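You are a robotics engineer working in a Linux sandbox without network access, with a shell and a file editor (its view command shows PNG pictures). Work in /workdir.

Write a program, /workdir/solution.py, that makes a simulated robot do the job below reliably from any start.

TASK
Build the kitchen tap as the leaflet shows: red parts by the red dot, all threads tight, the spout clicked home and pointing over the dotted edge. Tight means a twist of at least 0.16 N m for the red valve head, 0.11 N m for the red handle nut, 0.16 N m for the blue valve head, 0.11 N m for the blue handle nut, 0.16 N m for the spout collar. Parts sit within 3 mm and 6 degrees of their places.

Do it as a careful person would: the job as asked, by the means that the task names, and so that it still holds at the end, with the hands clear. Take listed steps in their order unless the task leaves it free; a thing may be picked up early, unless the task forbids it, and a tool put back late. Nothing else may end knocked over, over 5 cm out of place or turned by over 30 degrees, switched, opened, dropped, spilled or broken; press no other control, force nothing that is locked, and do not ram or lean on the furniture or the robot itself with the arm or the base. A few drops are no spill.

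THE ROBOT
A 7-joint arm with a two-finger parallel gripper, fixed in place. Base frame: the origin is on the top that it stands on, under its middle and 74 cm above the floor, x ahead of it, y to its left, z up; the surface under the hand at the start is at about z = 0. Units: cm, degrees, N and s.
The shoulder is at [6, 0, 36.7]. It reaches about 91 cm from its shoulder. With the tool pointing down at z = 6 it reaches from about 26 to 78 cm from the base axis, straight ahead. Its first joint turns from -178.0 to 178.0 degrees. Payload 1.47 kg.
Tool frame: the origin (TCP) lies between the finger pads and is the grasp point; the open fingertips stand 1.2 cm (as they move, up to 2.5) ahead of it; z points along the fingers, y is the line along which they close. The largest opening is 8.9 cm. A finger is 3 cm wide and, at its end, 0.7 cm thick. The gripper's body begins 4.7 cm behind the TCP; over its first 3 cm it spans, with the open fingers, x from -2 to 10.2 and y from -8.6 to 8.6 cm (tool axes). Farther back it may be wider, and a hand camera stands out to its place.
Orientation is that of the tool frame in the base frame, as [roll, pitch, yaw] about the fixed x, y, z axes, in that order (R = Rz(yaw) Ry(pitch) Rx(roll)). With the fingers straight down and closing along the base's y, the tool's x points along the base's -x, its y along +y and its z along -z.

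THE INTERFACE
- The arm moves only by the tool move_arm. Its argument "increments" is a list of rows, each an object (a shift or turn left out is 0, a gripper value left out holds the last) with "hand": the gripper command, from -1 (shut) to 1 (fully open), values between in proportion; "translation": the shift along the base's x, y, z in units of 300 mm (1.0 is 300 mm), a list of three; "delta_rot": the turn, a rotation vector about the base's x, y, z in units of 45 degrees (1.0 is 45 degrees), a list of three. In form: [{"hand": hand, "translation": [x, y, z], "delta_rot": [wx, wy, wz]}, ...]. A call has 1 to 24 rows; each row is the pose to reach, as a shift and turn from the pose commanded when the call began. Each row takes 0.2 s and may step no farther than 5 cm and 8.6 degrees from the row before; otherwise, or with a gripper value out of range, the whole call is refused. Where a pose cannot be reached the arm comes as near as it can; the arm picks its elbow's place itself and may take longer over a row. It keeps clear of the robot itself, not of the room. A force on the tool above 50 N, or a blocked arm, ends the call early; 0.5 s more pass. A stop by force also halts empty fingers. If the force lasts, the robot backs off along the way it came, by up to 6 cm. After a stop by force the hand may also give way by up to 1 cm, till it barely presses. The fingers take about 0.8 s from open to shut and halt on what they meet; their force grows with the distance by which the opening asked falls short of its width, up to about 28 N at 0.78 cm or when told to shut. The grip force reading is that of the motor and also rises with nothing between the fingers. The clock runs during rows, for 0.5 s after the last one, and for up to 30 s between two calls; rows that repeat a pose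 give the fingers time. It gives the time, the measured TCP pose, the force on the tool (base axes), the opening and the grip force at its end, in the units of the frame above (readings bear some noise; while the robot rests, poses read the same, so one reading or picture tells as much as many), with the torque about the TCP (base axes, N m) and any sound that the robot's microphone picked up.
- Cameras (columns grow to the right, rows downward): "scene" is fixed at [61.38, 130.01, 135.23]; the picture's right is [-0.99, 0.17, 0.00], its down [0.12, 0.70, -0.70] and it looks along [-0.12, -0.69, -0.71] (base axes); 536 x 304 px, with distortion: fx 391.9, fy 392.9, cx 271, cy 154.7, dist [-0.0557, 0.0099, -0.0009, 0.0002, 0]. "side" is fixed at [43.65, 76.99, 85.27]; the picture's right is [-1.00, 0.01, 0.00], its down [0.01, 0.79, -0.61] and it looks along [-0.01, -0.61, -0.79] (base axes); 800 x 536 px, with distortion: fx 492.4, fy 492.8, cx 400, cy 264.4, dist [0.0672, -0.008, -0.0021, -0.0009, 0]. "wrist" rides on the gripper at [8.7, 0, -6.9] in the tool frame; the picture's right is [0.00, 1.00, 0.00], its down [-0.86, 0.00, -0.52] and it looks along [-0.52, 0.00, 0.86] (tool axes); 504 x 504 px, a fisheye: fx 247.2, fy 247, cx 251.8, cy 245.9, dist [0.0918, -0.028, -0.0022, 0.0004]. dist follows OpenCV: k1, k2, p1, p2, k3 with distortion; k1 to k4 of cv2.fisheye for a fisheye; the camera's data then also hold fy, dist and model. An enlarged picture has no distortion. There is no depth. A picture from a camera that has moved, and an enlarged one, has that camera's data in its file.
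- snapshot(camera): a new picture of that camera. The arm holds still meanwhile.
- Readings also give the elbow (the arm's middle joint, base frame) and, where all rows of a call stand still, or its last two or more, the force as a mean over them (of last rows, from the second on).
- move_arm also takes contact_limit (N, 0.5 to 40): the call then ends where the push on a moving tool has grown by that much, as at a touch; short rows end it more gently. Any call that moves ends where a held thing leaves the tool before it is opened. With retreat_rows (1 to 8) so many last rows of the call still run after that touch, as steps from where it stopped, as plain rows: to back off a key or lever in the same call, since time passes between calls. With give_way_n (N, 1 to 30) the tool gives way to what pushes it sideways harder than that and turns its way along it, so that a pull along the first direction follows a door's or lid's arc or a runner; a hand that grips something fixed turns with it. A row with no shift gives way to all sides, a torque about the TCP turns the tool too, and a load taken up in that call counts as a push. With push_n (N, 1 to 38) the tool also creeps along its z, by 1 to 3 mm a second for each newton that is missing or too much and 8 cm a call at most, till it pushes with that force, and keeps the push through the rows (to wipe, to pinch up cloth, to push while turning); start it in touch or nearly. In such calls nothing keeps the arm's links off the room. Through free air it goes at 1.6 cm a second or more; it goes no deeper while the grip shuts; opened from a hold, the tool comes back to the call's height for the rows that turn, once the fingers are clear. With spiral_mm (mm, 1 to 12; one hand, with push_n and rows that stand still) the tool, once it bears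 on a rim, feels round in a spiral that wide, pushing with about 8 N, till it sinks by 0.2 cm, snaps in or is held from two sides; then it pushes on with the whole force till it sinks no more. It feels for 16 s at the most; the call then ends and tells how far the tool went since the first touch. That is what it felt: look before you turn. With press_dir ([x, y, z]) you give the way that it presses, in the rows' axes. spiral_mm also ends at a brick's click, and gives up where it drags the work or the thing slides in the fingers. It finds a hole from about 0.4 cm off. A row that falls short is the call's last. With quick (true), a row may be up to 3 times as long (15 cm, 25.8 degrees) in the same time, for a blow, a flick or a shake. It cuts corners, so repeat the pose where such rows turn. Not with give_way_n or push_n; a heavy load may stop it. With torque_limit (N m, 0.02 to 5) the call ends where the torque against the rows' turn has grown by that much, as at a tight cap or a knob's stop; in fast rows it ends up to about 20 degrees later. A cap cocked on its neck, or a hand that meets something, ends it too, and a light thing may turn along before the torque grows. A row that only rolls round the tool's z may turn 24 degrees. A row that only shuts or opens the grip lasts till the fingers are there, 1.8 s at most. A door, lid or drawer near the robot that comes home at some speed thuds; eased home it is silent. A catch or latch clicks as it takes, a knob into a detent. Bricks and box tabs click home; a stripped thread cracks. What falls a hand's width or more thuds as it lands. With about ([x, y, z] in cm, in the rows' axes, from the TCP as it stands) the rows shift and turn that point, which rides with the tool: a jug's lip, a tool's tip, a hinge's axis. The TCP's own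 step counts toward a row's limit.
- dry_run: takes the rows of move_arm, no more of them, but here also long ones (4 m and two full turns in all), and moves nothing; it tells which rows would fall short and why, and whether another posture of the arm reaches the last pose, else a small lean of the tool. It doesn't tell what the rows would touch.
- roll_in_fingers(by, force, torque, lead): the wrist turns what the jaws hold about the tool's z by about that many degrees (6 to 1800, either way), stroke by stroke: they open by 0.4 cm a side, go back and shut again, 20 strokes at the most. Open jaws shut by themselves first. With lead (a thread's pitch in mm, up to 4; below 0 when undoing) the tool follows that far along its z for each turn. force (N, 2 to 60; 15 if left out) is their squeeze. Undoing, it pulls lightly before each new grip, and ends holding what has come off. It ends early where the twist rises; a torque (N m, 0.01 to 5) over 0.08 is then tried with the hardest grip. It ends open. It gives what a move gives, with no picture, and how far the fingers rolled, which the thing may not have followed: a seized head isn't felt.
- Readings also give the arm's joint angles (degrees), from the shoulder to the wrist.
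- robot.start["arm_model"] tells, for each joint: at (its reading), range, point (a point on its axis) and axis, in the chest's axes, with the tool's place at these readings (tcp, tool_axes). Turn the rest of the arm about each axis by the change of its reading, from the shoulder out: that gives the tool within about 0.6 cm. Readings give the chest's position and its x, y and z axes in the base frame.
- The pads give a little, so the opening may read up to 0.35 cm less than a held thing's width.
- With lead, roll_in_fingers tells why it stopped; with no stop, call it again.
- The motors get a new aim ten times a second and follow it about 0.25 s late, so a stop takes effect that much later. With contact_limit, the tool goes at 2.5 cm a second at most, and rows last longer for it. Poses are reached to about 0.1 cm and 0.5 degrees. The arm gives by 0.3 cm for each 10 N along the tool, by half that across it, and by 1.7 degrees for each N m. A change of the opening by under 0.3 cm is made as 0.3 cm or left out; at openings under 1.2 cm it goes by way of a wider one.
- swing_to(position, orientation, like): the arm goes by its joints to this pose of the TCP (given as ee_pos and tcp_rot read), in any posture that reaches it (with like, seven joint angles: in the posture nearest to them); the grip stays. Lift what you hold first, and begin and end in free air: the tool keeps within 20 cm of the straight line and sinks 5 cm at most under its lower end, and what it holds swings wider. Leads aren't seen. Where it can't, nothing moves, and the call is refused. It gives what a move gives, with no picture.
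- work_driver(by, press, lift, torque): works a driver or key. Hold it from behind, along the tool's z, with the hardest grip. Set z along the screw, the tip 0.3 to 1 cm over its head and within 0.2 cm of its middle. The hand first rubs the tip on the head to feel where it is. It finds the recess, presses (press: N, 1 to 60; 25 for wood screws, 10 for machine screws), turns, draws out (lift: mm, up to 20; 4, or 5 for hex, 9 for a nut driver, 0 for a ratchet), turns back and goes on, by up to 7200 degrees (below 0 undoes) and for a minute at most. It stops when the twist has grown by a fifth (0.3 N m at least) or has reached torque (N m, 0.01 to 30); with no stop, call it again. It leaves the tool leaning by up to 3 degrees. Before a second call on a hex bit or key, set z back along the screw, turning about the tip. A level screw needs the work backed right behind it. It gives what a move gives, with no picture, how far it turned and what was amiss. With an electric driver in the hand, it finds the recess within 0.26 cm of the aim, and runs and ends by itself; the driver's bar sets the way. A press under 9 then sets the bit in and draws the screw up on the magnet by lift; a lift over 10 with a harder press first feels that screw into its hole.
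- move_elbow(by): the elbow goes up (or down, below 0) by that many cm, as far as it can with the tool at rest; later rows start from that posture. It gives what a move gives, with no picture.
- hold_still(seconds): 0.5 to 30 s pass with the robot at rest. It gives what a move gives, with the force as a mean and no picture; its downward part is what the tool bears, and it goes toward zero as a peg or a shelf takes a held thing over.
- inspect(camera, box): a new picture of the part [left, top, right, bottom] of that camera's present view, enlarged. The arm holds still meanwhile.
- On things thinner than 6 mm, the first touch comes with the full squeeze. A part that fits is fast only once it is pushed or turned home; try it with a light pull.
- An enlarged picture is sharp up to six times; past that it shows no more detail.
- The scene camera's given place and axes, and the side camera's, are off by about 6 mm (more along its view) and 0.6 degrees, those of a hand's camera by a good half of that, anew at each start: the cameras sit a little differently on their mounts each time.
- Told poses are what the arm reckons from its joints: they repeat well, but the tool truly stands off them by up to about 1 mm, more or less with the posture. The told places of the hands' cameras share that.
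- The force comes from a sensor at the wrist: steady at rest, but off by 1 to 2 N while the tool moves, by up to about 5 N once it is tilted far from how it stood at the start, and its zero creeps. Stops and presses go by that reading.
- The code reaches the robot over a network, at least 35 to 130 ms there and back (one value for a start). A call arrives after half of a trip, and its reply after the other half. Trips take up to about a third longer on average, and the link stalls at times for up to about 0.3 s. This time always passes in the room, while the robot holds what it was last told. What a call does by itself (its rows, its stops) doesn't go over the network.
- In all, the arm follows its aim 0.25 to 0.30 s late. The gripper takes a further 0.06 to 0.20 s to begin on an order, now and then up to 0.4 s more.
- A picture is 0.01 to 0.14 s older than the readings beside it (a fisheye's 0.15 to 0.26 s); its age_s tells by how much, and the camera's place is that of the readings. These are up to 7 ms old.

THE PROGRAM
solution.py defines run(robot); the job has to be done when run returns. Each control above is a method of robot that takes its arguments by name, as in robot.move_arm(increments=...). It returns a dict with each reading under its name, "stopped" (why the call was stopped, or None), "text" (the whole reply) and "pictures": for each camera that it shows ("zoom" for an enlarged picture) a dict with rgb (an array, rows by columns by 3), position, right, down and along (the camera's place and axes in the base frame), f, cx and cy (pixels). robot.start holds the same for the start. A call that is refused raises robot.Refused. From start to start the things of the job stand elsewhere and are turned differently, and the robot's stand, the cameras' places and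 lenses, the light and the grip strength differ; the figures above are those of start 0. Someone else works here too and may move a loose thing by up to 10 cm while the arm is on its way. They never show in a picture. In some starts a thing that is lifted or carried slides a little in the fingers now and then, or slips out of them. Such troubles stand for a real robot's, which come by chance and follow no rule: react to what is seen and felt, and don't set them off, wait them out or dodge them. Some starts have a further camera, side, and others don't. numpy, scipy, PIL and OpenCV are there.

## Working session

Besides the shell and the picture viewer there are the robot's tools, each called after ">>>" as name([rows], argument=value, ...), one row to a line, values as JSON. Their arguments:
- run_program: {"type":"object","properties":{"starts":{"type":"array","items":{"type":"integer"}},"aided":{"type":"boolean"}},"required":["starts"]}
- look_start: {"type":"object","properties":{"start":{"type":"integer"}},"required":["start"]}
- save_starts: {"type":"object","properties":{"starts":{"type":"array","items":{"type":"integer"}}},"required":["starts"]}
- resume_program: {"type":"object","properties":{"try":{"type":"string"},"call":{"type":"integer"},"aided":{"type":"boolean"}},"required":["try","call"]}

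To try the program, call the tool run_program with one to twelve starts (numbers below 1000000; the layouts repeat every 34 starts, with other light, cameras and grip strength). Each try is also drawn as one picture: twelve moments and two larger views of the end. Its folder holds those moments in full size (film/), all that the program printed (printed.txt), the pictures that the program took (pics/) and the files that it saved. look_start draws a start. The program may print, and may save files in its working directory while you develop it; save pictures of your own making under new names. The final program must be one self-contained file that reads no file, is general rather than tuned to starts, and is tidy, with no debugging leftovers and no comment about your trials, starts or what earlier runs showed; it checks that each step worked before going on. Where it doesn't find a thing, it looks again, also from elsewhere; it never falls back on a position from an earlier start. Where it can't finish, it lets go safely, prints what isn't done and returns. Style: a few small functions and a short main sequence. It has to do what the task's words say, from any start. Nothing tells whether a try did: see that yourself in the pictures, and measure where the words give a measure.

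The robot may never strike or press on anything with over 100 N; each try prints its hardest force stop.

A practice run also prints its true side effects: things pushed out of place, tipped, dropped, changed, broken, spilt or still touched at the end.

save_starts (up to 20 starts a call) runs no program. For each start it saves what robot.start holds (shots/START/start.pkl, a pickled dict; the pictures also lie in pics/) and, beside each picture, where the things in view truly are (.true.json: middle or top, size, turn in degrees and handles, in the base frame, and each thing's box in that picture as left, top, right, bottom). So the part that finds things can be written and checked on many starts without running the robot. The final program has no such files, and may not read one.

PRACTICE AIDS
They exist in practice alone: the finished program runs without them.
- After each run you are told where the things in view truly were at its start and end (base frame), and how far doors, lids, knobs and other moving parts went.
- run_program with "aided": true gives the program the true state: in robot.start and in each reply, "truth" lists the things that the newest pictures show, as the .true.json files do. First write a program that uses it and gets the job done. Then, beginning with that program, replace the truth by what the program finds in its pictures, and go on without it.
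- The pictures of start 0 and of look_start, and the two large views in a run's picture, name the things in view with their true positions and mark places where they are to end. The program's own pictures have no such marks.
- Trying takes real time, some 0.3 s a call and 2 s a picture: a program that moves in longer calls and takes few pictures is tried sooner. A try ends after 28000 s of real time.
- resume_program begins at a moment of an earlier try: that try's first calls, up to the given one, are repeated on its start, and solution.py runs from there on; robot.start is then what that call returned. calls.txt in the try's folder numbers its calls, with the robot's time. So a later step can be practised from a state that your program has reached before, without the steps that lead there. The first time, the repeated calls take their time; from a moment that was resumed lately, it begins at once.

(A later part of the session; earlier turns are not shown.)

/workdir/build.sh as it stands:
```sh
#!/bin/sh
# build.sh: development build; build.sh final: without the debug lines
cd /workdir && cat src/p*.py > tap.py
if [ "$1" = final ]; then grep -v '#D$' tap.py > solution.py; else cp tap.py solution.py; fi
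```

```bash
cd /workdir && cat src/p6* src/p7*
```

```text
# ---------------------------------------------------------------- looking round

STATIONS = np.array([(-52, 6, 0), (-40, 21, 0), (-36, -5, 0), (-19, 3, 0), (0, 0, 0), (19, 3, 0), (36, -5, 0),
                     (38, 24, 0), (52, 6, 0)])


def measure_tap(arm, tap):
    """Fits the tap, and how the camera truly sits on the hand, to close pictures from many sides.

    Also tells how well nearly all of the pictures bear that out.
    """
    decks, sockets, bench = [], [], Bench(tap)
    arm.rise(*polar(tap)[:2], 0, STAND)
    for over, twist, lean, distance in ((MIDDLE, 0, 0, 25), (BLUE_SIDE, -85, 15, 24), (RED_SIDE, -60, -10, 14),
                                        (MIDDLE, 0, -10, 13), (BLUE_SIDE, 60, -10, 14), (RED_SIDE, 85, 15, 24)):
        pose = turn(Z, polar(bench.socket(over))[1] + twist) @ turn(Y, lean) @ DOWN
        eye = place_of(bench.socket(over)) + Z * MOUTH - pose[:3, :3] @ [-0.35, 0, 0.94] * distance
        pose = shift(eye - place_of(pose @ arm.camera)) @ pose
        way = arm.way_to(pose, bench.obstacles())
        if way is not None:
            arm.travel(pose, bench.obstacles(), way)
            arm.settle()
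            decks.append(arm.look(place_of(tap) + Z * DECK, 15))
            tops = [place_of(bench.socket(side)) + Z * SHOULDER for side in SIDES]
            sockets += [arm.look(top, 4.5) for top in tops if angle_between(top - eye, axis_of(pose @ arm.camera)) < 55]
    if len(decks) < 4:
        raise Trouble("the tap cannot be seen from all sides")
    tap, _ = fit(SHAPES["deck"], tap, decks, (2, 1.5, 1, 0.7, 0.4, 0.2, 0.15), ON_TABLE, True)
    for view in sockets:
        view.pose = view.told @ inverse(decks[0].told) @ decks[0].pose
    tap, _ = fit(SHAPES["sockets"], tap, sockets, (0.2, 0.15, 0.1, 0.06, 0.04, 0.04), ON_TABLE, True)
    score = np.nanpercentile([agreement(view, SHAPES["sockets"], tap) for view in sockets], 30)
    say('tap', place_of(tap), heading(tap[:3, 0]), score, len(decks), len(sockets), 'mount', place_of(inverse(sockets[0].told) @ sockets[0].pose), turn_between(np.eye(4), inverse(sockets[0].told) @ sockets[0].pose))  #D
    import pickle; pickle.dump([[dict(pose=v.told, f=v.f, centre=v.centre, pixel=v.pixel, jpg=cv2.imencode('.png', v.rgb)[1], clear=np.packbits(v.clear)) for v in vs] for vs in (decks, sockets)] + [tap], open('cal.pkl', 'wb'))  #D
    return tap, inverse(sockets[0].told) @ sockets[0].pose, score


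def find_tap(arm):
    for reach, bearing in itertools.product((38, 55, 30), (0, 35, -35, 70, -70, 110, -110)):
        try:
            arm.rise(reach, bearing, 0, STAND)
            tap, score = tap_in(arm.look(place_of(arm.pose) * FLAT, 26))
            say('tap seen', score)  #D
            if score > 0.28:
                tap, mount, score = measure_tap(arm, tap)
                if score > 0.25:
                    arm.mount = mount
                    return tap
        except Trouble as trouble:
            print("Looking on for the tap:", trouble)
    raise Trouble("the tap's body is nowhere to be seen")


def overview(arm, bench, targets):
    """Pictures of the targets (place and radius) from a row of viewpoints, which differ from one time to the next."""
    along, across, twist = ((0, 3, 0), (8, 14, 25), (-8, -4, -25))[bench.surveys % 3]
    bench.surveys += 1
    stations = carry(bench.tap, STATIONS + [along, across, 0])
    stations = stations[np.argsort(heading(stations - FOOT) * -np.sign(polar(arm.pose)[1] or 1))]
    views = []
    for station in stations:
        arm.rise(norm(station - FOOT) + 2, heading(station - FOOT), twist, bench.obstacles())
        views += [arm.look(place, radius) for place, radius in targets if arm.sees(arm.pose, place, 50)]
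    return views


def find_spout(arm, bench, views):
    """Finds the spout and makes sure of it from close by; tells whether it did."""
    for spout in bench.spout_sightings(views):
        say('spout', spout and spout.score)  #D
        if spout and spout.score > 0.2:
            bench.loose.append(spout)
            try:
                examine(arm, bench, spout)
            except Trouble:
                bench.loose.remove(spout)
            if spout in bench.loose:
                return True
    return False


def survey(arm, bench):
    """Looks over the whole table and lists the loose parts anew."""
    tiles = [(place, 18) for place in carry(bench.tap, grid([-40, -14, 14, 40], [-4, 22], [0]))]
    sides = [(place, 21) for place in carry(bench.tap, grid([-32, 32, 0][:2 + ("spout" in bench.strays)], [5], [10]))]
    arm.set_opening(WIDEST)
    for _ in range(3):
        views = overview(arm, bench, tiles + ([] if bench.named("spout") else sides))
        keep_views(views, bench)  #D
        if (bench.boards or bench.add_fixtures(views)) and (bench.named("spout") or find_spout(arm, bench, views)):
            return bench.list_parts(views)
    raise Lost("the boards, the leaflet and the spout are not all to be seen")


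def viewpoints(arm, target, distance, slant, obstacles):
    """Handy poses with a free view of the target from about this distance and slant, the best first."""
    reach, bearing = polar(shift(target))[:2]
    rows = grid(reach + np.arange(-20, 13, 4), bearing + np.degrees(np.arange(-12, 13, 4) / max(reach, 25)),
                target[2] + distance + np.array([-9, -5, 0, 6]), [0], [-15, 0, 15], [-80, -40, 0, 40, 80])
    poses = from_polar(rows[rows[:, 0] > 10])
    rays = place_of(poses @ arm.camera) - target
    cost = effort(poses) + ((norm(rays) - distance) / 4) ** 2 + ((angle_between(rays, Z) - slant) / 15) ** 2
    cost += abs(polar(poses)[:, 5]) / 60
    order = np.argsort(np.where(arm.sees(poses, target, 35), cost, np.inf))[:500]
    poses, rays = poses[order[cost[order] < 30]], rays[order[cost[order] < 30]]
    sight = distances(obstacles, target + unit(rays)[:, None] * np.arange(4, 26)[:, None]).min(1) > 1.2
    clear = (gaps(obstacles, poses, hand_balls(WIDEST)).min(1) > 1.5) & arm.sees(poses, target, 35)
    return [*poses[clear & sight], *poses[clear & ~sight]]


def close_views(arm, bench, thing, count=2):
    """Pictures of a thing from different sides; the spout's bow must show in them."""
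    target, radius = place_of(thing.pose), 5.5
    if thing.name == "spout":
        target, radius = carry(thing.pose, np.array([[4, 0, -2 if thing.stands else -4]]))[0], 12
    if arm.is_wound():
        arm.rise(*polar(shift(target))[:2], 0, bench.obstacles())
    arm.set_opening(WIDEST)
    views, tried = [], []
    for pose in viewpoints(arm, target, 14 + radius, (20, 28, 38)[bench.surveys % 3], bench.obstacles(thing)):
        ray = place_of(pose @ arm.camera) - target
        if len(views) == count or len(tried) > 12:
            break
        if (gaps(thing.obstacles(), pose, hand_balls(WIDEST)).min() > 1.5
                and (thing.name != "spout" or abs(unit(ray) @ thing.pose[:3, 1]) > 0.33)
                and all(angle_between(ray, view.eye - target) > 35 for view in views)
                and all(norm(place_of(pose - other)) > 5 for other in tried)):
            tried.append(pose)
            way = arm.way_to(pose, bench.obstacles())
            if way is not None:
                arm.travel(pose, bench.obstacles(), way)
                views.append(arm.look(target, radius))
    if len(views) < 2:
        arm.rise(*polar(shift(target))[:2], 0, bench.obstacles())
        raise Trouble(f"the {thing.name} cannot be seen from close by")
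    return views


def bed(bench, thing, views):
    """Takes a nearly upright part to stand flat on its floor, if the pictures bear that out."""
    shape, pose = SHAPES[thing.name], aligned(thing.pose, Z)
    pose[2, 3] = bench.floor_heights(place_of(pose)[None])[0] - shape.foot
    if thing.name != "spout" and tilt_of(thing.pose) < 30 and abs(pose[2, 3] - thing.pose[2, 3]) < 0.7:
        pose, score = fit(shape, pose, views, (0.15, 0.08, 0.05), (1, 1, 0.02, 0.001, 0.001, 10))
        say('  bedded', tilt_of(thing.pose), place_of(pose - thing.pose), thing.score, score)  #D
        thing.pose = pose if score > 0.75 * thing.score or pose[2, 3] > thing.pose[2, 3] else thing.pose


def confirms(seen, thing):
    """Whether what is seen is much what was clearly seen there before."""
    return (seen.name == thing.name and thing.score > 0.3 and norm(place_of(seen.pose - thing.pose)) < 0.8
            and angle_between(axis_of(seen.pose), axis_of(thing.pose)) < 10)


def examine(arm, bench, thing):
    """Looks closely at where a thing is thought to be, and notes what is there. Gives the pictures."""
    thing.failures += 1
    views = close_views(arm, bench, thing)
    if thing.name == "spout" and thing.stands:
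        either_end = place_of(thing.pose) + np.outer([0, 10], thing.pose[:3, 0] * FLAT)
        found = [spout_at(end, 1.5, views) for end in either_end]
    elif thing.name == "spout":
        found = [spout_near(bench, thing.pose, views, 0.6)]
    else:
        found = bench.recognise(place_of(thing.pose), views)
    best = max(found, key=evidence, default=None)
    say('  examined', thing.name, local(bench.tap, place_of(thing.pose)), [(t.name, round(t.score, 2), int(tilt_of(t.pose)), round(norm(place_of(t.pose - thing.pose)), 2)) for t in found])  #D
    keep(views, best or thing)  #D
    bench.doubtful = [guess for guess in bench.doubtful if norm(place_of(guess.pose - thing.pose)) > 2]
    if best is None or best.score < (0.32 if lies_on_tap(best) else 0.15 if confirms(best, thing) else 0.25):
        bench.loose.remove(thing)
    else:
        thing.name, thing.pose, thing.score = best.name, best.pose, best.score
        bed(bench, thing, views)
        bench.note(thing)
    return views


def candidates(bench, name):
    """What may be a part of this name: what is listed as one, above all on the tap, then a few doubtful guesses."""
    yield from sorted(bench.named(name), key=lambda thing: (thing.failures - 3 * lies_on_tap(thing), -thing.score))
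    for _ in range(3):
        for guess in [guess for guess in bench.doubtful if guess.name == name][:1]:
            bench.loose += [guess] if guess not in bench.loose else []
            yield guess


def find(arm, bench, name):
    """A loose part of this name, with close pictures of it. Looks over the table again if need be."""
    for attempt in range(5):
        if attempt:
            print(f"Looking for the {name} again")
            bench.strays |= {name} if attempt > 1 else set()
            survey(arm, bench)
        for thing in candidates(bench, name):
            views = examine(arm, bench, thing) if thing in bench.loose else None
            if thing in bench.named(name):
                return thing, views
    raise Lost(f"the {name} is nowhere to be seen")


# ---------------------------------------------------------------- choosing a hold

PLAY = 1.2  # by how much the fingers open wider than what they take


@dataclasses.dataclass
class Plan:
    hold: np.ndarray  # the tool in the part's frame
    goal: np.ndarray  # where the part is taken to
    onto_tap: bool
    way: np.ndarray = None  # the hand's way to the part


def holds_of(bench, thing):
    """The ways to hold a part, as deep as its floor allows: poses of the tool in its frame, their leans and costs."""
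    spins = {"handle": range(45, 360, 90), "spout": (-105, -90, -75, 75, 90, 105)}.get(thing.name, range(0, 360, 15))
    leans = [0, *np.outer([-1, 1], [7, 14, 18, *range(22, 140 if tilt_of(thing.pose) < 120 else 180, 8)]).ravel()]
    ways = itertools.product((1, 0.5), (-1.15, -0.9, -0.5, 0, 0.5), spins, leans)
    rows = np.array([(height, depth, share, offset * np.sign(lean), spin, lean, number)
                     for share, offset, spin, lean in ways if lean or not offset
                     for number, (height, depth) in enumerate(thing.kind.grips)])
    height, depth, share, offset, spin, lean, cost = rows.T
    holds = on_axis(thing.name, height) @ turn(Z, spin) @ turn(Y, lean) @ DOWN
    holds = holds @ shift(np.outer(offset, X) + np.outer(depth * share - fingertip(thing.kind.width), Z))
    pads = np.outer([-1, 1], thing.kind.width / 2 + np.array([0, 0.7 + PLAY / 2])).ravel()
    tips = carry(thing.pose @ holds, grid(np.linspace(-1.5, 1.5, 25), pads, [fingertip(thing.kind.width)])).reshape(-1, 3)
    sunk = np.maximum(bench.floor_heights(tips) + 0.03 - tips[:, 2], 0).reshape(len(holds), -1).max(1)
    back = sunk / np.maximum(-axis_of(thing.pose @ holds)[:, 2], 0.1)
    share = share - back / depth
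    cost = np.where(share > 0.25, cost + (1 - share) ** 2 * 8 + offset ** 2 / 3, np.inf)
    return holds @ shift(np.outer(-back, Z)), lean, cost


def holds_by_bow():
    """The upright spout is held nearly over its weight, with the camera looking down along its stem."""
    leans = np.arange(0, 43, 7)
    holds = shift(place_of(spout_bend(60))) @ turn(Z, 180) @ turn(Y, leans) @ DOWN
    return backed(holds, fingertip(KINDS["spout"].width) - 1.5), leans, ((leans - 35) / 12) ** 2


def crowding(obstacles, poses, opening):
    """How little room the hand has at each pose; infinite where it would touch something."""
    balls = hand_balls(opening)
    room = np.column_stack([gaps(obstacles, poses, balls), wrist_gaps(obstacles, poses)])
    wanted = np.append(np.where(balls[:, 3] > 0.1, 0.7, 0.05), 2)
    return np.where(room.min(1) > 0, (np.maximum(1 - room / wanted, 0) ** 2).max(1) * 2, np.inf)


def grasps(bench, thing):
    """The holds that are in reach and have room where the thing lies: hold, lean and cost.

    One that is much like a hold that failed counts as worse.
    """
    holds, leans, costs = holds_by_bow() if thing.name == "spout" and thing.stands else holds_of(bench, thing)
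    poses = thing.pose @ holds
    costs = costs + effort(poses) + (leans / 60) ** 2
    for pose in bench.blocked:
        if norm(place_of(pose - thing.pose)) < 5:
            costs += 4 * (norm(turn_between(poses, pose)) < 25)
    order = np.argsort(costs)[:min(np.isfinite(costs).sum(), 2500)]
    others, everything = ([obstacle for obstacle in obstacles if distances([obstacle], place_of(thing.pose)[None], 45) < 45]
                          for obstacles in (bench.obstacles(thing), bench.obstacles()))
    for obstacles, distance, play in ((others, 0, 0), (everything, 0, PLAY), (everything, 2, PLAY), (everything, 5, PLAY)):
        costs[order] += crowding(obstacles, backed(poses[order], distance), thing.kind.width + play) / 2
        order = order[np.isfinite(costs[order])]
    return [(holds[k], leans[k], costs[k]) for k in order[np.argsort(costs[order])]]


def seats(bench, thing, side):
    """The poses in which a part may sit on the tap. A fallen spout is first stood there, pointing any way."""
    spins = {"spout": [0] if thing.stands else range(-120, 121, 15), "handle": range(0, 360, 90)}
    return bench.seat(thing.name, side) @ turn(Z, spins.get(thing.name, range(0, 360, 15)))


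def free_spots(bench, thing):
    """Places to set a part down where the hand can come straight from above, their room and their costs.

    Only the part that is due next may stand on the deck. A place that was tried counts as worse, and so
    does one so near the arm's foot that the wrist is stretched there.
    """
    kind, spots = thing.kind, [carry(board, grid(*[np.arange(-9, 10, 3)] * 2, [0])) for board in bench.boards]
    if thing.name == LEAFLET[len(bench.fitted)][0]:
        spots.append(carry(bench.tap, grid([-4.5, 4.5], [4.2], [DECK])))
    spots, (height, depth) = np.vstack(spots), kind.grips[0]
    room = distances(bench.rails + bench.fixtures + obstacles_of(t for t in bench.loose + bench.fitted if t is not thing),
                     spots + Z * 0.5, 9) - kind.bulk[0][0]
    hands = shift(spots + Z * (max(height - depth, 0.1) + fingertip(kind.width)))[:, None] @ turn(Z, np.arange(0, 360, 30)) @ DOWN
    hands = hands.reshape(-1, 4, 4)
    costs = 3 * effort(hands) + sum(crowding(bench.obstacles(thing), backed(hands, back), kind.width + PLAY) for back in (0, 5))
    costs = costs.reshape(len(spots), -1).min(1) + np.maximum(4 - room, 0)
    costs += (norm(spots - place_of(thing.pose)) + norm(spots - place_of(bench.tap))) / 30
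    costs += np.maximum(31 - norm((spots - FOOT) * FLAT), 0) / 3
    costs += sum(2 * (norm((spots - place)[:, :2]) < 2) for name, place in bench.put_down if name == thing.name)
    best = [k for k in np.argsort(costs) if room[k] > 1 and costs[k] < 14][:20]
    return spots[best], room[best], costs[best]


def stands(bench, thing):
    """Poses in which to set a part down on a board or the deck, with their costs.

    It rights itself from a tilt. Failing that it is laid where the hand can lean over it next time.
    """
    spots, room, costs = free_spots(bench, thing)
    radius, foot = thing.kind.bulk[0][0], SHAPES[thing.name].foot
    number, bearing = grid(range(len(spots)), np.arange(0, 360, 15)).astype(int).T
    frames, toppling = shift(spots[number]) @ turn(Z, bearing), np.degrees(np.arctan(-radius / foot))
    lying = frames @ shift(Z * radius) @ turn(Y, -90)
    again = [lying @ turn(Y, 46) @ DOWN @ turn(Z, twist) @ shift(-Z * 1.5) for twist in (0, 180)]
    again = np.min([effort(pose) + crowding(bench.obstacles(thing), backed(pose, 1.5), 2 * radius + PLAY) for pose in again], 0)
    laying = 14 + again + np.where(room[number] + radius + foot > 1, 0, np.inf)
    ways = [(toppling * k / 4, 0, k * k) for k in range(4)] + [(90, 0, laying), (90, 0.6, laying + 3), (105, 0.3, laying + 3)]
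    ways += [(0, 0.6, 2), (0, 1.1, 4), (0, 1.6, 8)] if toppling > 50 else []
    return (np.vstack([frames @ shift(Z * (rise_of(thing.name, tilt) + drop)) @ turn(Y, -tilt) for tilt, drop, _ in ways]),
            np.hstack([costs[number] + cost for _, _, cost in ways]))


def lays(bench, thing):
    """Poses in which to lay the spout on a board, so that the hand can lean over its stem, with their costs."""
    spots = np.vstack([carry(board, grid(*[np.arange(-6, 7, 3)] * 2, [1.05])) for board in bench.boards])
    number, bearing, face = grid(range(len(spots)), np.arange(0, 360, 30), [-90, 90]).astype(int).T
    poses = shift(spots[number]) @ turn(Z, bearing) @ turn(X, face) @ shift([-3, 0, 3])
    again = backed(poses @ shift(-Z * 2) @ turn(Z, face) @ turn(Y, 42) @ DOWN, 3.5)
    room = gaps(bench.rails + bench.fixtures, poses, Thing("spout", np.eye(4)).hull()).min(1)
    return poses, np.where(room > 0.5, 3 * effort(again) + crowding(bench.obstacles(thing), again, 3), np.inf)


def best_goals(bench, thing, hold, poses, costs):
    """Of these goals for the part, the few best for this hold, with their costs."""
    costs, width = costs + effort(poses @ hold), thing.kind.width
    order = np.nonzero(np.isfinite(costs))[0]
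    costs[order] += crowding(bench.floors, poses[order] @ hold, width) / 4
    order = np.argsort(costs)[:min(np.isfinite(costs).sum(), 100)]
    obstacles = bench.obstacles(thing)
    for distance, play in ((0, 0), (0, PLAY), (4, PLAY)):
        costs[order] += crowding(obstacles, backed(poses[order] @ hold, distance), width + play) / 2
        order = order[np.isfinite(costs[order])]
    return [(costs[k], poses[k]) for k in order[np.argsort(costs[order])][:3]]


def plans_onto_tap(bench, thing, options, side):
    """A part goes straight onto the tap only if it stands upright, and a threaded one only if it is held upright.

    A fallen spout has to be held by its stem, so that the camera sees its foot.
    """
    kind = thing.kind
    if thing.name != "spout":
        options = [grasp for grasp in options if thing.stands and abs(grasp[1]) <= (0 if kind.twist else 25)]
    elif not thing.stands:
        options = [(hold, lean, cost) for hold, lean, cost in options if 25 < lean < 63 and place_of(hold)[2] < 0.5]
    lift = shift(Z * (kind.caught - kind.seat) * 0.5)
    goals = seats(bench, thing, side)
    for hold, lean, cost in options[:60]:
        for further, goal in best_goals(bench, thing, hold, lift @ goals, np.zeros(len(goals))):
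            yield cost + 2 * further + abs(lean) / 10, Plan(hold, inverse(lift) @ goal, True)


def plans_to_stand(bench, thing, options):
    goals, known = lays(bench, thing) if thing.name == "spout" else stands(bench, thing), {}
    for hold, _, cost in options:
        own = turn(Z, 0 if thing.name == "spout" else -heading(hold[:3, 0] / 1000 - axis_of(hold)))
        key = tuple((own @ hold).round(1).ravel())
        if key not in known and len(known) < 400 and sum(map(bool, known.values())) < 40:
            known[key] = best_goals(bench, thing, own @ hold, *goals)
        for further, goal in known.get(key, ()):
            yield cost + further, Plan(hold, goal @ own, False)


def lifted(thing, pose):
    """The tool's pose once the thing has come free of where it was."""
    return shift(axis_of(thing.pose) * 5 if thing.name == "spout" and thing.stands else Z) @ pose


def above(kind):
    """From how high over its seat a part is lowered."""
    return shift(Z * (kind.entry + kind.clearance - kind.seat))


def rehearse(arm, bench, thing, plan):
    """Makes a dry run of the way to the part and the way on to its goal; tells how many of the two can be gone."""
    pick, put, there = thing.pose @ plan.hold, plan.goal @ plan.hold, []
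    if not arm.held:
        approach = line(backed(pick, 5), pick)
        ways = free_ways(arm.aim, backed(pick, 5), bench.obstacles(), arm.balls())
        plan.way = next((way for way in ways if arm.can_follow([*way, *approach])), None)
        if plan.way is None:
            return 0
        there = [*plan.way, *approach]
    start, end = lifted(thing, pick), (above(thing.kind) if plan.onto_tap else shift(Z * 1.5)) @ put
    balls = np.vstack([hand_balls(thing.kind.width), Thing(thing.name, inverse(plan.hold)).hull()])
    return 1 + any(arm.can_follow([*there, start, *way, put]) for way in free_ways(start, end, bench.obstacles(thing), balls))


def first_feasible(arm, bench, thing, plans):
    """The cheapest plan that a dry run bears out."""
    failed = []
    for _, plan in sorted(plans, key=lambda option: option[0]):
        stops = np.array([thing.pose @ plan.hold, plan.goal @ plan.hold])
        if len(failed) < 20 and all(norm(turn_between(stops[:len(other)], other)).max() > 10 for other in failed):
            legs = rehearse(arm, bench, thing, plan)
            if legs == 2:
                return plan
            failed.append(stops[:legs + 1])
    return None


def plan_for(arm, bench, thing, side=None):
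    """How to take a part onto the tap, or else to where it can be taken anew; None if there is no room for that."""
    arm.set_opening(thing.kind.width + PLAY)
    options = grasps(bench, thing)
    for attempt in range(2 if options else 0):
        if attempt:
            arm.rise(*polar(thing.pose)[:2], 0, bench.obstacles())
        plan = first_feasible(arm, bench, thing, plans_onto_tap(bench, thing, options, side)) if side in SIDES else None
        if plan is None and not (thing.name == "spout" and thing.stands):
            plan = first_feasible(arm, bench, thing, plans_to_stand(bench, thing, options))
        if plan:
            return plan
    return None
```

```bash
cd /workdir && cat src/p8*
```

```text
# ---------------------------------------------------------------- handling a part

PECKS = np.vstack([np.zeros(3), *(turn(Z, np.arange(count) * 720 / count)[:, :3, 0] * radius
                                  for radius, count in ((0.11, 5), (0.19, 9), (0.28, 13)))])


def foot_of(thing):
    return place_of(thing.pose) + axis_of(thing.pose) * SHAPES[thing.name].foot


def held_foot(arm):
    return carry(arm.pose, foot_of(arm.held)[None])[0]


def take(arm, bench, thing, views, plan):
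    """Has a last look at the thing, and grips it."""
    shape = SHAPES[thing.name]
    arm.travel(backed(thing.pose @ plan.hold, 5), bench.obstacles(), plan.way)
    last = arm.look(place_of(thing.pose), 4)
    before = thing.pose  #D
    fits = [fit(shape, thing.pose, some, (0.2, 0.15, 0.08, 0.05), (0.3, 0.3, 0.02, 0.2, 0.2, 2))[0]
            for some in ([*views, last, last], [last])]
    together, alone = (agreement(last, shape, pose) for pose in fits)
    thing.pose = fits[int(alone > 1.15 * together + 0.04 and thing.name != "spout")]
    say('  last look', place_of(thing.pose), 'moved', place_of(thing.pose - before), together, alone, 'hold', place_of(plan.hold), 'tool', polar(thing.pose @ plan.hold), plan.onto_tap)  #D
    keep([last], thing, 'last')  #D
    if thing.name != "spout" and max(together, alone) < 0.12:
        raise Trouble(f"the {thing.name} is no longer where it was")
    grip(arm, bench, thing, plan)
    arm.go(lifted(thing, arm.aim), 0.5)


def grip(arm, bench, thing, plan):
    """Feels its way in and shuts. For a thin gasket the fingers go on till they touch what it lies on."""
    kind, goal = thing.kind, thing.pose @ plan.hold
    deepest = backed(goal, -0.2 * (thing.name == "gasket"))
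    if arm.feel_to(deepest):
        arm.trim(deepest)
    elif place_of(inverse(arm.pose) @ goal)[2] > 0.35:
        say('  met', place_of(inverse(arm.pose) @ goal), turn_between(arm.pose, goal), arm.force, arm.reply['torque'], arm.reply['stopped'], extra(arm.reply))  #D
        bench.blocked.append(goal)
        raise Trouble(f"the fingers met something on their way to the {thing.name}")
    else:
        say('  touched short by', place_of(inverse(arm.pose) @ goal), arm.force)  #D
        arm.go(shift(Z * 0.05) @ arm.aim)
    in_tool = inverse(arm.pose) @ thing.pose
    arm.set_opening(kind.pinch)
    say('  gripped', arm.opening, arm.reply['grasp_force'], 'off', place_of(in_tool - inverse(plan.hold)), 'F', arm.force)  #D
    if not (arm.is_holding() and 0.7 * kind.width - 0.2 < arm.opening < kind.width + 0.4 + 0.3 * (thing.name == "spout")):
        bench.blocked.append(goal)
        raise Trouble(f"the fingers did not close on the {thing.name}")
    arm.held = Thing(thing.name, shift(Y * (inverse(plan.hold) - in_tool)[1, 3]) @ in_tool)
    bench.loose.remove(thing)


def view_of_held(arm, target, radius):
    """A picture in the tool's frame."""
    view = arm.look(target, radius)
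    view.pose = inverse(arm.pose) @ view.pose
    return view


def look_at_spout(arm):
    """Measures where the held spout's foot is. It is lifted between the pictures, so that the background changes."""
    start, views = arm.aim, []
    for rise in (3, 1.5, 0):
        arm.go(shift(Z * rise) @ start, 1)
        views.append(view_of_held(arm, held_foot(arm), 6))
    pose, score = spout_in_hand(views, arm.held.pose)
    say('  spout in hand', foot_of(Thing('spout', pose)) - foot_of(arm.held), score)  #D
    keep(views, Thing('spout', pose, score), 'held')  #D
    if score < 0.26:
        raise Trouble("the spout's foot is not to be seen")
    arm.held.pose = pose


def look_at_held(arm):
    """Measures how the part sits between the fingers, where it may have slid or swung."""
    held, shape = arm.held, SHAPES[arm.held.name]
    if not arm.is_holding():
        raise Trouble(f"the {held.name} has slipped out")
    if held.name == "spout":
        return look_at_spout(arm) if tilt_of(arm.pose @ held.pose) < 60 else None
    view = view_of_held(arm, place_of(arm.pose @ held.pose), 4)
    pose, score = fit(shape, held.pose, [view], (0.12, 0.08, 0.05), (0.03, 0.02, 0.1, 0.3, 1, 0.3))
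    swings = np.array([turned(held.pose, Y * angle) for angle in range(-30, 31, 3)])
    slides = grid(np.arange(-0.6, 0.61, 0.1), [0], np.arange(-1, 1.51, 0.1))
    found = [fit(shape, guess, [view], (0.12, 0.08, 0.05), (0.5, 0.02, 0.5, 0.5, 5, 0.5))
             for guess, _ in search(shape, swings, slides, [view])]
    slid, slid_score = max(((guess, fits - max(norm(place_of(guess - held.pose)) - 0.8, 0) / 10) for guess, fits in found),
                           key=lambda result: result[1])
    say('  in hand', *[(place_of(p - held.pose), turn_between(held.pose, p).round(), round(s, 2)) for p, s in ((pose, score), (slid, slid_score))], 'SLID' * int(slid_score > 1.15 * score + 0.04))  #D
    held.pose, held.score = (slid, slid_score) if slid_score > 1.15 * score + 0.04 else (pose, score)
    keep([view], held, 'held')  #D


def bring(arm, bench, pose):
    """Carries the held part to this pose."""
    arm.travel(pose @ inverse(arm.held.pose), bench.obstacles())
    look_at_held(arm)
    arm.go(pose @ inverse(arm.held.pose), 1)
    arm.trim(pose @ inverse(arm.held.pose))


def let_go(arm, width):
    arm.set_opening(width + PLAY)
    arm.held = None
    arm.go(backed(arm.aim, 6.5), 1.5)


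def set_down(arm, bench, plan):
    name, kind = arm.held.name, arm.held.kind
    bring(arm, bench, shift(Z * 1.5) @ plan.goal)
    arm.feel_to(shift(-Z * 2.5) @ arm.aim)
    pose = arm.pose @ arm.held.pose
    say('  set down', place_of(pose - plan.goal), 'at', local(bench.tap, place_of(pose)), tilt_of(pose))  #D
    let_go(arm, kind.width)
    bench.loose.append(Thing(name, pose if tilt_of(pose) > 60 else aligned(pose, Z)))
    bench.put_down.append((name, place_of(pose)))


def stand_spout(arm, bench, pose, kind):
    """Leaves the spout standing loosely in its block or its socket."""
    insert(arm, bench, pose, kind)
    let_go(arm, kind.width)
    bench.loose.append(Thing("spout", pose))


def put_aside(arm, bench):
    """Sets down what the hand holds, wherever there is room; held by its bow, the spout goes back into its block."""
    if arm.held.name == "spout" and abs(arm.held.pose[1, 1]) > 0.9:
        return stand_spout(arm, bench, bench.holder, SPOUT_IN_BLOCK)
    for attempt in range(3):
        if attempt:
            arm.rise(HANDY, polar(bench.boards[attempt - 1])[1], 0, bench.obstacles())
        thing = Thing(arm.held.name, arm.pose @ arm.held.pose)
        plan = first_feasible(arm, bench, thing, plans_to_stand(bench, thing, [(inverse(arm.held.pose), 0, 0)]))
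        if plan:
            return set_down(arm, bench, plan)
    raise Lost(f"there is no room to set the {thing.name} down")


# ---------------------------------------------------------------- fitting a part to the tap

def lower(arm, point, target, force=8):
    """Takes a point of the tool down to the target in short steps, giving way to the side where it is pushed.

    Gives the height at which the point arrives, or at which it presses with the force.
    """
    rest = arm.force
    for _ in range(80):
        push, error = arm.force - rest, target - carry(arm.pose, point[None])[0]
        say('     ', error, push) if norm(push) > 2 else 0  #D
        if push[2] > 0.75 * force or error[2] > -0.03 or (arm.held and not arm.is_holding()):
            break
        aside = np.clip(error, -0.1, 0.1) * 0.7 if norm(push[:2]) < 1.2 else push * 0.015
        arm.follow([shift(aside * FLAT + Z * max(error[2], -0.03 * min(force - push[2], 8))) @ arm.aim])
    return target[2] - error[2]


def sighted(arm, bench, goal):
    """The goal, shifted to where the camera sees the bare socket from the pose that the arm is in."""
    view = arm.look(place_of(goal), 4)
    tap, score = fit(SHAPES["sockets"], bench.tap, [view], (0.15, 0.1, 0.06, 0.04), (0.2, 0.2, *[0.001] * 4))
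    say('  socket seen', place_of(tap - bench.tap), score)  #D
    keep([view], Thing('sockets', tap, score), 'socket')  #D
    return shift(place_of(tap - bench.tap)) @ goal if score > 0.3 else goal


def draw_off(arm, kind, **limits):
    """Lifts the held part clear of its socket."""
    arm.go(shift(Z * max(kind.entry + kind.clearance - held_foot(arm)[2], 0)) @ arm.aim, 0.5, **limits)


def insert(arm, bench, goal, kind):
    """Lowers the held part onto its socket, feeling round for the way where it is stopped. Gives its height.

    A gasket has too little play to be fitted once it has slid. It may swing where it is stopped, and so may
    the spout, for which that touch also tells how far it has slid along its stem.
    """
    name, gripped = arm.held.name, arm.held.pose
    bring(arm, bench, above(kind) @ goal)
    if name == "gasket":
        if norm(place_of(arm.held.pose - gripped)) > 0.25:
            raise Trouble("the gasket has slid in the fingers")
        goal = sighted(arm, bench, goal)
    seat = foot_of(Thing(name, goal))
    for peck in PECKS[:10] if name == "gasket" else PECKS:
        arm.go(shift((seat + peck - held_foot(arm)) * FLAT) @ arm.aim)
        height = lower(arm, foot_of(arm.held), seat + peck - Z * 0.05)
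        say('  peck', peck[:2], 'height', height, 'off', (held_foot(arm) - seat)[:2], 'F', arm.force)  #D
        if height < kind.caught or not arm.is_holding():
            return height
        arm.go(shift(Z * 0.6) @ arm.aim)
        if name == "spout" and height > kind.entry + 0.15:
            arm.held.pose = arm.held.pose @ shift(Z * (kind.entry - height))
        if name in ("gasket", "spout") and height > kind.entry - 0.7:
            bring(arm, bench, above(kind) @ goal)
    draw_off(arm, kind)
    raise Trouble(f"the {name} does not go on")


def over_socket(arm, socket, height):
    """The tool pointing down over the socket, turned as it is now."""
    pose = aligned(arm.aim, -Z)
    pose[:3, 3] = place_of(socket) + Z * height
    return pose


def feel_height(arm, socket, name, at_most):
    """The height of the part on the socket, by a touch on its top; a part that sits high is pressed down."""
    kind = KINDS[name]
    opening, top = kind.probe
    reach = top + fingertip(opening)
    start = over_socket(arm, socket, at_most + reach + 0.8)
    arm.go(shift(Z * max(0, start[2, 3] - arm.aim[2, 3])) @ arm.aim)
    arm.go(over_socket(arm, socket, max(start[2, 3], arm.aim[2, 3])))
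    arm.set_opening(opening)
    arm.go(start)
    arm.trim(start)
    arm.feel_to(over_socket(arm, socket, kind.seat + reach - 0.8))
    height = arm.pose[2, 3] - reach
    say('  felt', name, height, 'off', (place_of(arm.pose) - place_of(socket))[:2], 'open', arm.opening)  #D
    if height > kind.seat + 0.15 and not kind.twist:
        height = lower(arm, np.zeros(3), place_of(socket) + Z * (kind.seat + reach - 0.1), 12) - reach
        say('  pressed', height)  #D
    arm.go(shift(Z * (at_most + 1.5 - height)) @ arm.aim)
    return height


def screw_down(arm, socket, name):
    """Turns a part that rests on its thread till it is tight; tells whether it became so."""
    kind = KINDS[name]
    arm.set_opening(kind.width + 0.8)
    arm.held = None
    centred = over_socket(arm, socket, arm.pose[2, 3])
    arm.go(centred)
    arm.trim(centred)
    for _ in range(3):
        arm.note(arm.robot.roll_in_fingers(by=1080, torque=kind.twist, lead=kind.lead))
        arm.aim, arm.asked = arm.pose, arm.opening
        say('  rolled', arm.pose[2, 3] - centred[2, 3], arm.opening, arm.force, arm.reply['joint angles'][2::4], extra(arm.reply))  #D
        if arm.reply["stopped"]:
            break
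    tight = "rose to the torque" in (arm.reply["stopped"] or "")
    let_go(arm, kind.width)
    arm.unwind()
    return tight


def push_spout_home(arm):
    """Pushes the spout till it clicks; tells whether it then withstands a light pull."""
    for _ in range(15):
        arm.follow([shift(-Z * 0.2) @ arm.aim])
        say('  push', held_foot(arm), arm.force, extra(arm.reply)) if arm.force[2] > 12 else 0  #D
        if "heard" in arm.reply["text"] or arm.force[2] > 36:
            break
    pressed = arm.pose[2, 3]
    while arm.force[2] > -5 and arm.pose[2, 3] < pressed + 0.4 and arm.aim[2, 3] < pressed + 1:
        arm.follow([shift(Z * 0.15 + arm.force * FLAT * 0.01) @ arm.aim])
    say('  pulled', arm.pose[2, 3] - pressed, arm.force)  #D
    return arm.pose[2, 3] < pressed + 0.4


def fit_spout(arm, bench, plan):
    for _ in range(3):
        insert(arm, bench, plan.goal, KINDS["spout"])
        if not arm.is_holding():
            break
        if push_spout_home(arm):
            return let_go(arm, KINDS["spout"].width)
        print("The spout is not home yet")
        draw_off(arm, KINDS["spout"])
    raise Trouble("the spout does not go home")


def put_on(arm, bench, plan, socket):
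    """Puts the held part on its socket and lets go. Gives how high it may sit, and whether all went as it should."""
    name, kind = arm.held.name, arm.held.kind
    try:
        height = insert(arm, bench, plan.goal, kind)
    except Trouble:
        if arm.is_holding() or norm(place_of(arm.pose - socket)[:2]) > 4:
            raise
        print(f"The {name} has slipped out over its socket")
        height = kind.entry
    guided = arm.is_holding()
    if kind.twist and guided:
        return height, screw_down(arm, socket, name)
    let_go(arm, kind.width)
    return height, guided


def check_fallen(arm, bench, name, seat):
    """Makes sure by a close look that a part which fell onto its socket lies as it should."""
    thing = Thing(name, seat)
    bench.loose.append(thing)
    examine(arm, bench, thing)
    if thing not in bench.named(name):
        survey(arm, bench)
        raise Trouble(f"the {name} has come off the tap")
    if tilt_of(thing.pose) > 8 or norm(place_of(thing.pose - seat)) > 0.35:
        raise Trouble(f"the {name} sits askew")
    bench.loose.remove(thing)


def fit_held(arm, bench, plan, side):
    """Fits the held part to its socket, and takes it anew as long as it is felt to sit too high."""
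    name, kind, socket = arm.held.name, arm.held.kind, bench.socket(side)
    for _ in range(3):
        height, well = put_on(arm, bench, plan, socket)
        height = feel_height(arm, socket, name, height)
        level = kind.seat - 0.25 < height < kind.seat + 0.3
        if level and well:
            return
        bench.strays.add(name)
        if height <= kind.seat - 0.25:
            survey(arm, bench)
            raise Trouble(f"the {name} has come off the tap")
        if name == "gasket" or (level and not kind.twist):
            return check_fallen(arm, bench, name, plan.goal)
        print(f"The {name} is not home yet")
        thing = Thing(name, shift(Z * (height - kind.seat)) @ plan.goal)
        bench.loose.append(thing)
        arm.set_opening(kind.width + PLAY)
        arm.go(backed(thing.pose @ plan.hold, 6.5))
        grip(arm, bench, thing, plan)
        draw_off(arm, kind, contact_limit=10)
    raise Trouble(f"the {name} does not go home")


def free_hand(arm, bench):
    """Empties the hand and takes it clear, after a step that failed."""
    if arm.held and arm.is_holding():
        return put_aside(arm, bench)
    slipped, arm.held = arm.held, None
    arm.set_opening(min(arm.opening + PLAY, WIDEST))
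    if arm.pose[2, 3] < 20:
        arm.go(backed(arm.aim, 5), 1.5)
    if slipped:
        print(f"The {slipped.name} has slipped out")
        bench.strays.add(slipped.name)
        survey(arm, bench)


def make_room(arm, bench, thing):
    """Has a close look at the nearest other part, and moves it away if that did not help before."""
    apart = {other: norm(place_of(other.pose - thing.pose)) for other in bench.loose if other.name != "spout"}
    near = [other for other in apart if other is not thing and apart[other] < 9]
    if not near:
        raise Trouble(f"the hand does not get at the {thing.name}")
    other = min(near, key=lambda other: apart[other] + other.failures)
    views = examine(arm, bench, other)
    plan = plan_for(arm, bench, other) if other in bench.loose and thing.failures > 1 else None
    if plan:
        take(arm, bench, other, views, plan)
        set_down(arm, bench, plan)


def fit_part(arm, bench, name, side):
    """Finds a part, stands it up if need be, and fits it."""
    troubled = False
    for _ in range(16):
        try:
            if troubled:
                free_hand(arm, bench)
            troubled = False
            thing, views = find(arm, bench, name)
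            plan = plan_for(arm, bench, thing, side)
            if plan is None:
                say('TROUBLE', 'no room')  #D
                make_room(arm, bench, thing)
                continue
            take(arm, bench, thing, views, plan)
            if not plan.onto_tap:
                set_down(arm, bench, plan)
            elif name != "spout":
                return fit_held(arm, bench, plan, side)
            elif thing.stands:
                return fit_spout(arm, bench, plan)
            else:
                stand_spout(arm, bench, plan.goal, thing.kind)
        except Lost:
            raise
        except (Trouble, arm.robot.Refused) as trouble:
            print("Trying again:", trouble)
            say('TROUBLE', trouble, arm.reply['joint angles'])  #D
            troubled = True
    raise Lost(f"the {name} could not be fitted")


def aim_spout(arm, bench):
    """Looks where the fitted spout points, and swivels it by its bow till that is over the dotted edge."""
    spout, seat = bench.fitted[-1], bench.seat("spout", MIDDLE)
    for _ in range(4):
        views = close_views(arm, bench, spout)
        seen = spout_at(place_of(seat), 0.3, views)
        error = wrap(heading(seen.pose[:3, 0]) - heading(seat[:3, 0]))
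        say('  spout points', error, place_of(seen.pose - seat), tilt_of(seen.pose), seen.score)  #D
        keep(views, seen)  #D
        if seen.score < 0.2:
            continue
        if abs(error) < 2.5:
            return
        spout.pose = seat @ turn(Z, error)
        holds = shift([5, 0, 6.7]) @ turn(Z, [0, 180]) @ DOWN
        hold = holds[effort(seat @ holds).argmin()]
        arm.set_opening(spout.kind.width + 2)
        arm.travel(backed(spout.pose @ hold, 5), bench.obstacles())
        if arm.feel_to(spout.pose @ hold):
            arm.set_opening(spout.kind.width + 0.1)
            arm.follow(seat @ turn(Z, np.linspace(error, 0, int(abs(error) / 2) + 2)) @ hold, contact_limit=15)
        let_go(arm, spout.kind.width)
    raise Lost("the spout is not seen to point over the dotted edge")


# ---------------------------------------------------------------- the job

def withdraw(arm, bench):
    """Leaves the hand empty and high above the table."""
    try:
        if arm.held and arm.is_holding():
            put_aside(arm, bench)
    except (Trouble, arm.robot.Refused):
        arm.feel_to(shift(-Z * arm.pose[2, 3]) @ arm.aim)
    try:
        if arm.pose[2, 3] < 22:
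            let_go(arm, arm.opening)
        arm.rise(HANDY, polar(arm.aim)[1], 0, bench.obstacles() if bench else STAND)
    except (Trouble, arm.robot.Refused) as trouble:
        print("The hand is not quite clear:", trouble)


def run(robot):
    import dev; dev.add_picture(robot)  #D
    arm, bench = Arm(robot), None
    bench = dev.resume(arm, globals())  #D
    try:
        if bench: return dev.go_on(arm, bench, globals())  #D
        bench = Bench(find_tap(arm))
        survey(arm, bench)
        return dev.go_on(arm, bench, globals())  #D
        for name, side in LEAFLET:
            fit_part(arm, bench, name, side)
            bench.fitted.append(Thing(name, bench.seat(name, side)))
        aim_spout(arm, bench)
        print("The tap is built.")
    except (Trouble, robot.Refused) as trouble:
        left = [f"{name} {SIDES[side]}" for name, side in LEAFLET[len(bench.fitted) if bench else 0:]]
        print(f"Cannot finish: {trouble}. Not done: {', '.join(left) or 'pointing the spout'}.")
    withdraw(arm, bench)
```

```bash
cd /workdir && ./build.sh && ./py -c "import ast;ast.parse(open('solution.py').read());print('ok')" ; cat dev.py | head -60; cat limit.txt skip.json
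```

```text
ok
"resuming a development run from a saved state"
import os,glob,pickle,re,numpy as np
def add_picture(robot):
    if robot.start['clock']>0.5:
        pics=robot.snapshot(camera='wrist')['pictures']; r=dict(robot.start); r['pictures']=pics; robot.start=r
def resume(arm,G):
    clock=arm.robot.start['clock']
    if clock<0.5: return None
    start=re.search(r'start(\d+)',os.getcwd()).group(1)
    files=sorted(glob.glob(f'/workdir/runs/*_start{start}/st/{clock:07.1f}.pkl'))
    d=pickle.load(open(files[-1],'rb'))
    arm.mount,arm.aim,arm.asked=d['mount'],d['aim'],d['asked']
    b=G['Bench'](d['bench']['tap']); b.__dict__.update(d['bench'])
    for k in('loose','fitted','doubtful'): setattr(b,k,[G['Thing'](**t) for t in d['bench'].get(k,[])])
    return b
def skip(k):
    import json
    start=re.search(r'start(\d+)',os.getcwd()).group(1)
    return k in json.load(open('/workdir/skip.json')).get(start,[])
def dry(k):
    import json
    start=re.search(r'start(\d+)',os.getcwd()).group(1)
    return k in json.load(open('/workdir/skip.json')).get('dry'+start,[])
def drops(arm,bench,G):
    "practice of the recovery: lets go of chosen parts on the way"
    import json
    from dbg import say
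    start=re.search(r'start(\d+)',os.getcwd()).group(1)
    todo=json.load(open('/workdir/skip.json')).get('drop'+start,[]); rng=np.random.default_rng(int(start)); follow=arm.follow
    def f(poses,**k):
        todo_k=[t for t in todo if t[0]==len(bench.fitted)]
        if arm.held and todo_k and len(poses)>7 and not k and np.linalg.norm(poses[-1][:2,3]-arm.aim[:2,3])>5:
            todo.remove(todo_k[0]); d=np.linalg.norm(poses[:,:2,3]-poses[-1][:2,3],axis=1); n=int(np.argmin(abs(d-todo_k[0][1])))
            follow(poses[:n+1]); todo_k[0][1]<2.5 and follow([G['shift'](G['turn'](G['Z'],rng.uniform(0,360))[:3,0]*todo_k[0][1])@arm.aim]*3); a=arm.asked; say('DROP',arm.held.name,G['local'](bench.tap,(arm.pose@arm.held.pose)[:3,3]))
            arm.asked=arm.held.kind.width+1; follow([arm.aim]); arm.asked=a; follow([arm.aim]*4); arm.settle()
            return False
        return follow(poses,**k)
    arm.follow=f
def go_on(arm,bench,G):
    from dbg import state
    drops(arm,bench,G)
    try:
        for name, side in G['LEAFLET'][len(bench.fitted):]:
            state(arm, bench, f'{name} {side}')
            if skip(len(bench.fitted)): bench.fitted.append(G['Thing'](name, G['shift'](-G['Z'] * 50))); continue
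            G['fit_part'](arm, bench, name, side); bench.fitted.append(G['Thing'](name, bench.seat(name, side)))
        state(arm, bench, 'aim')
        if bench.fitted[-1].pose[2,3]>0: G['aim_spout'](arm,bench)
        state(arm, bench, 'end')
    except RuntimeError as e: return print(e)
    print('BUILT'); G['withdraw'](arm,bench)
4500 30
{}
```

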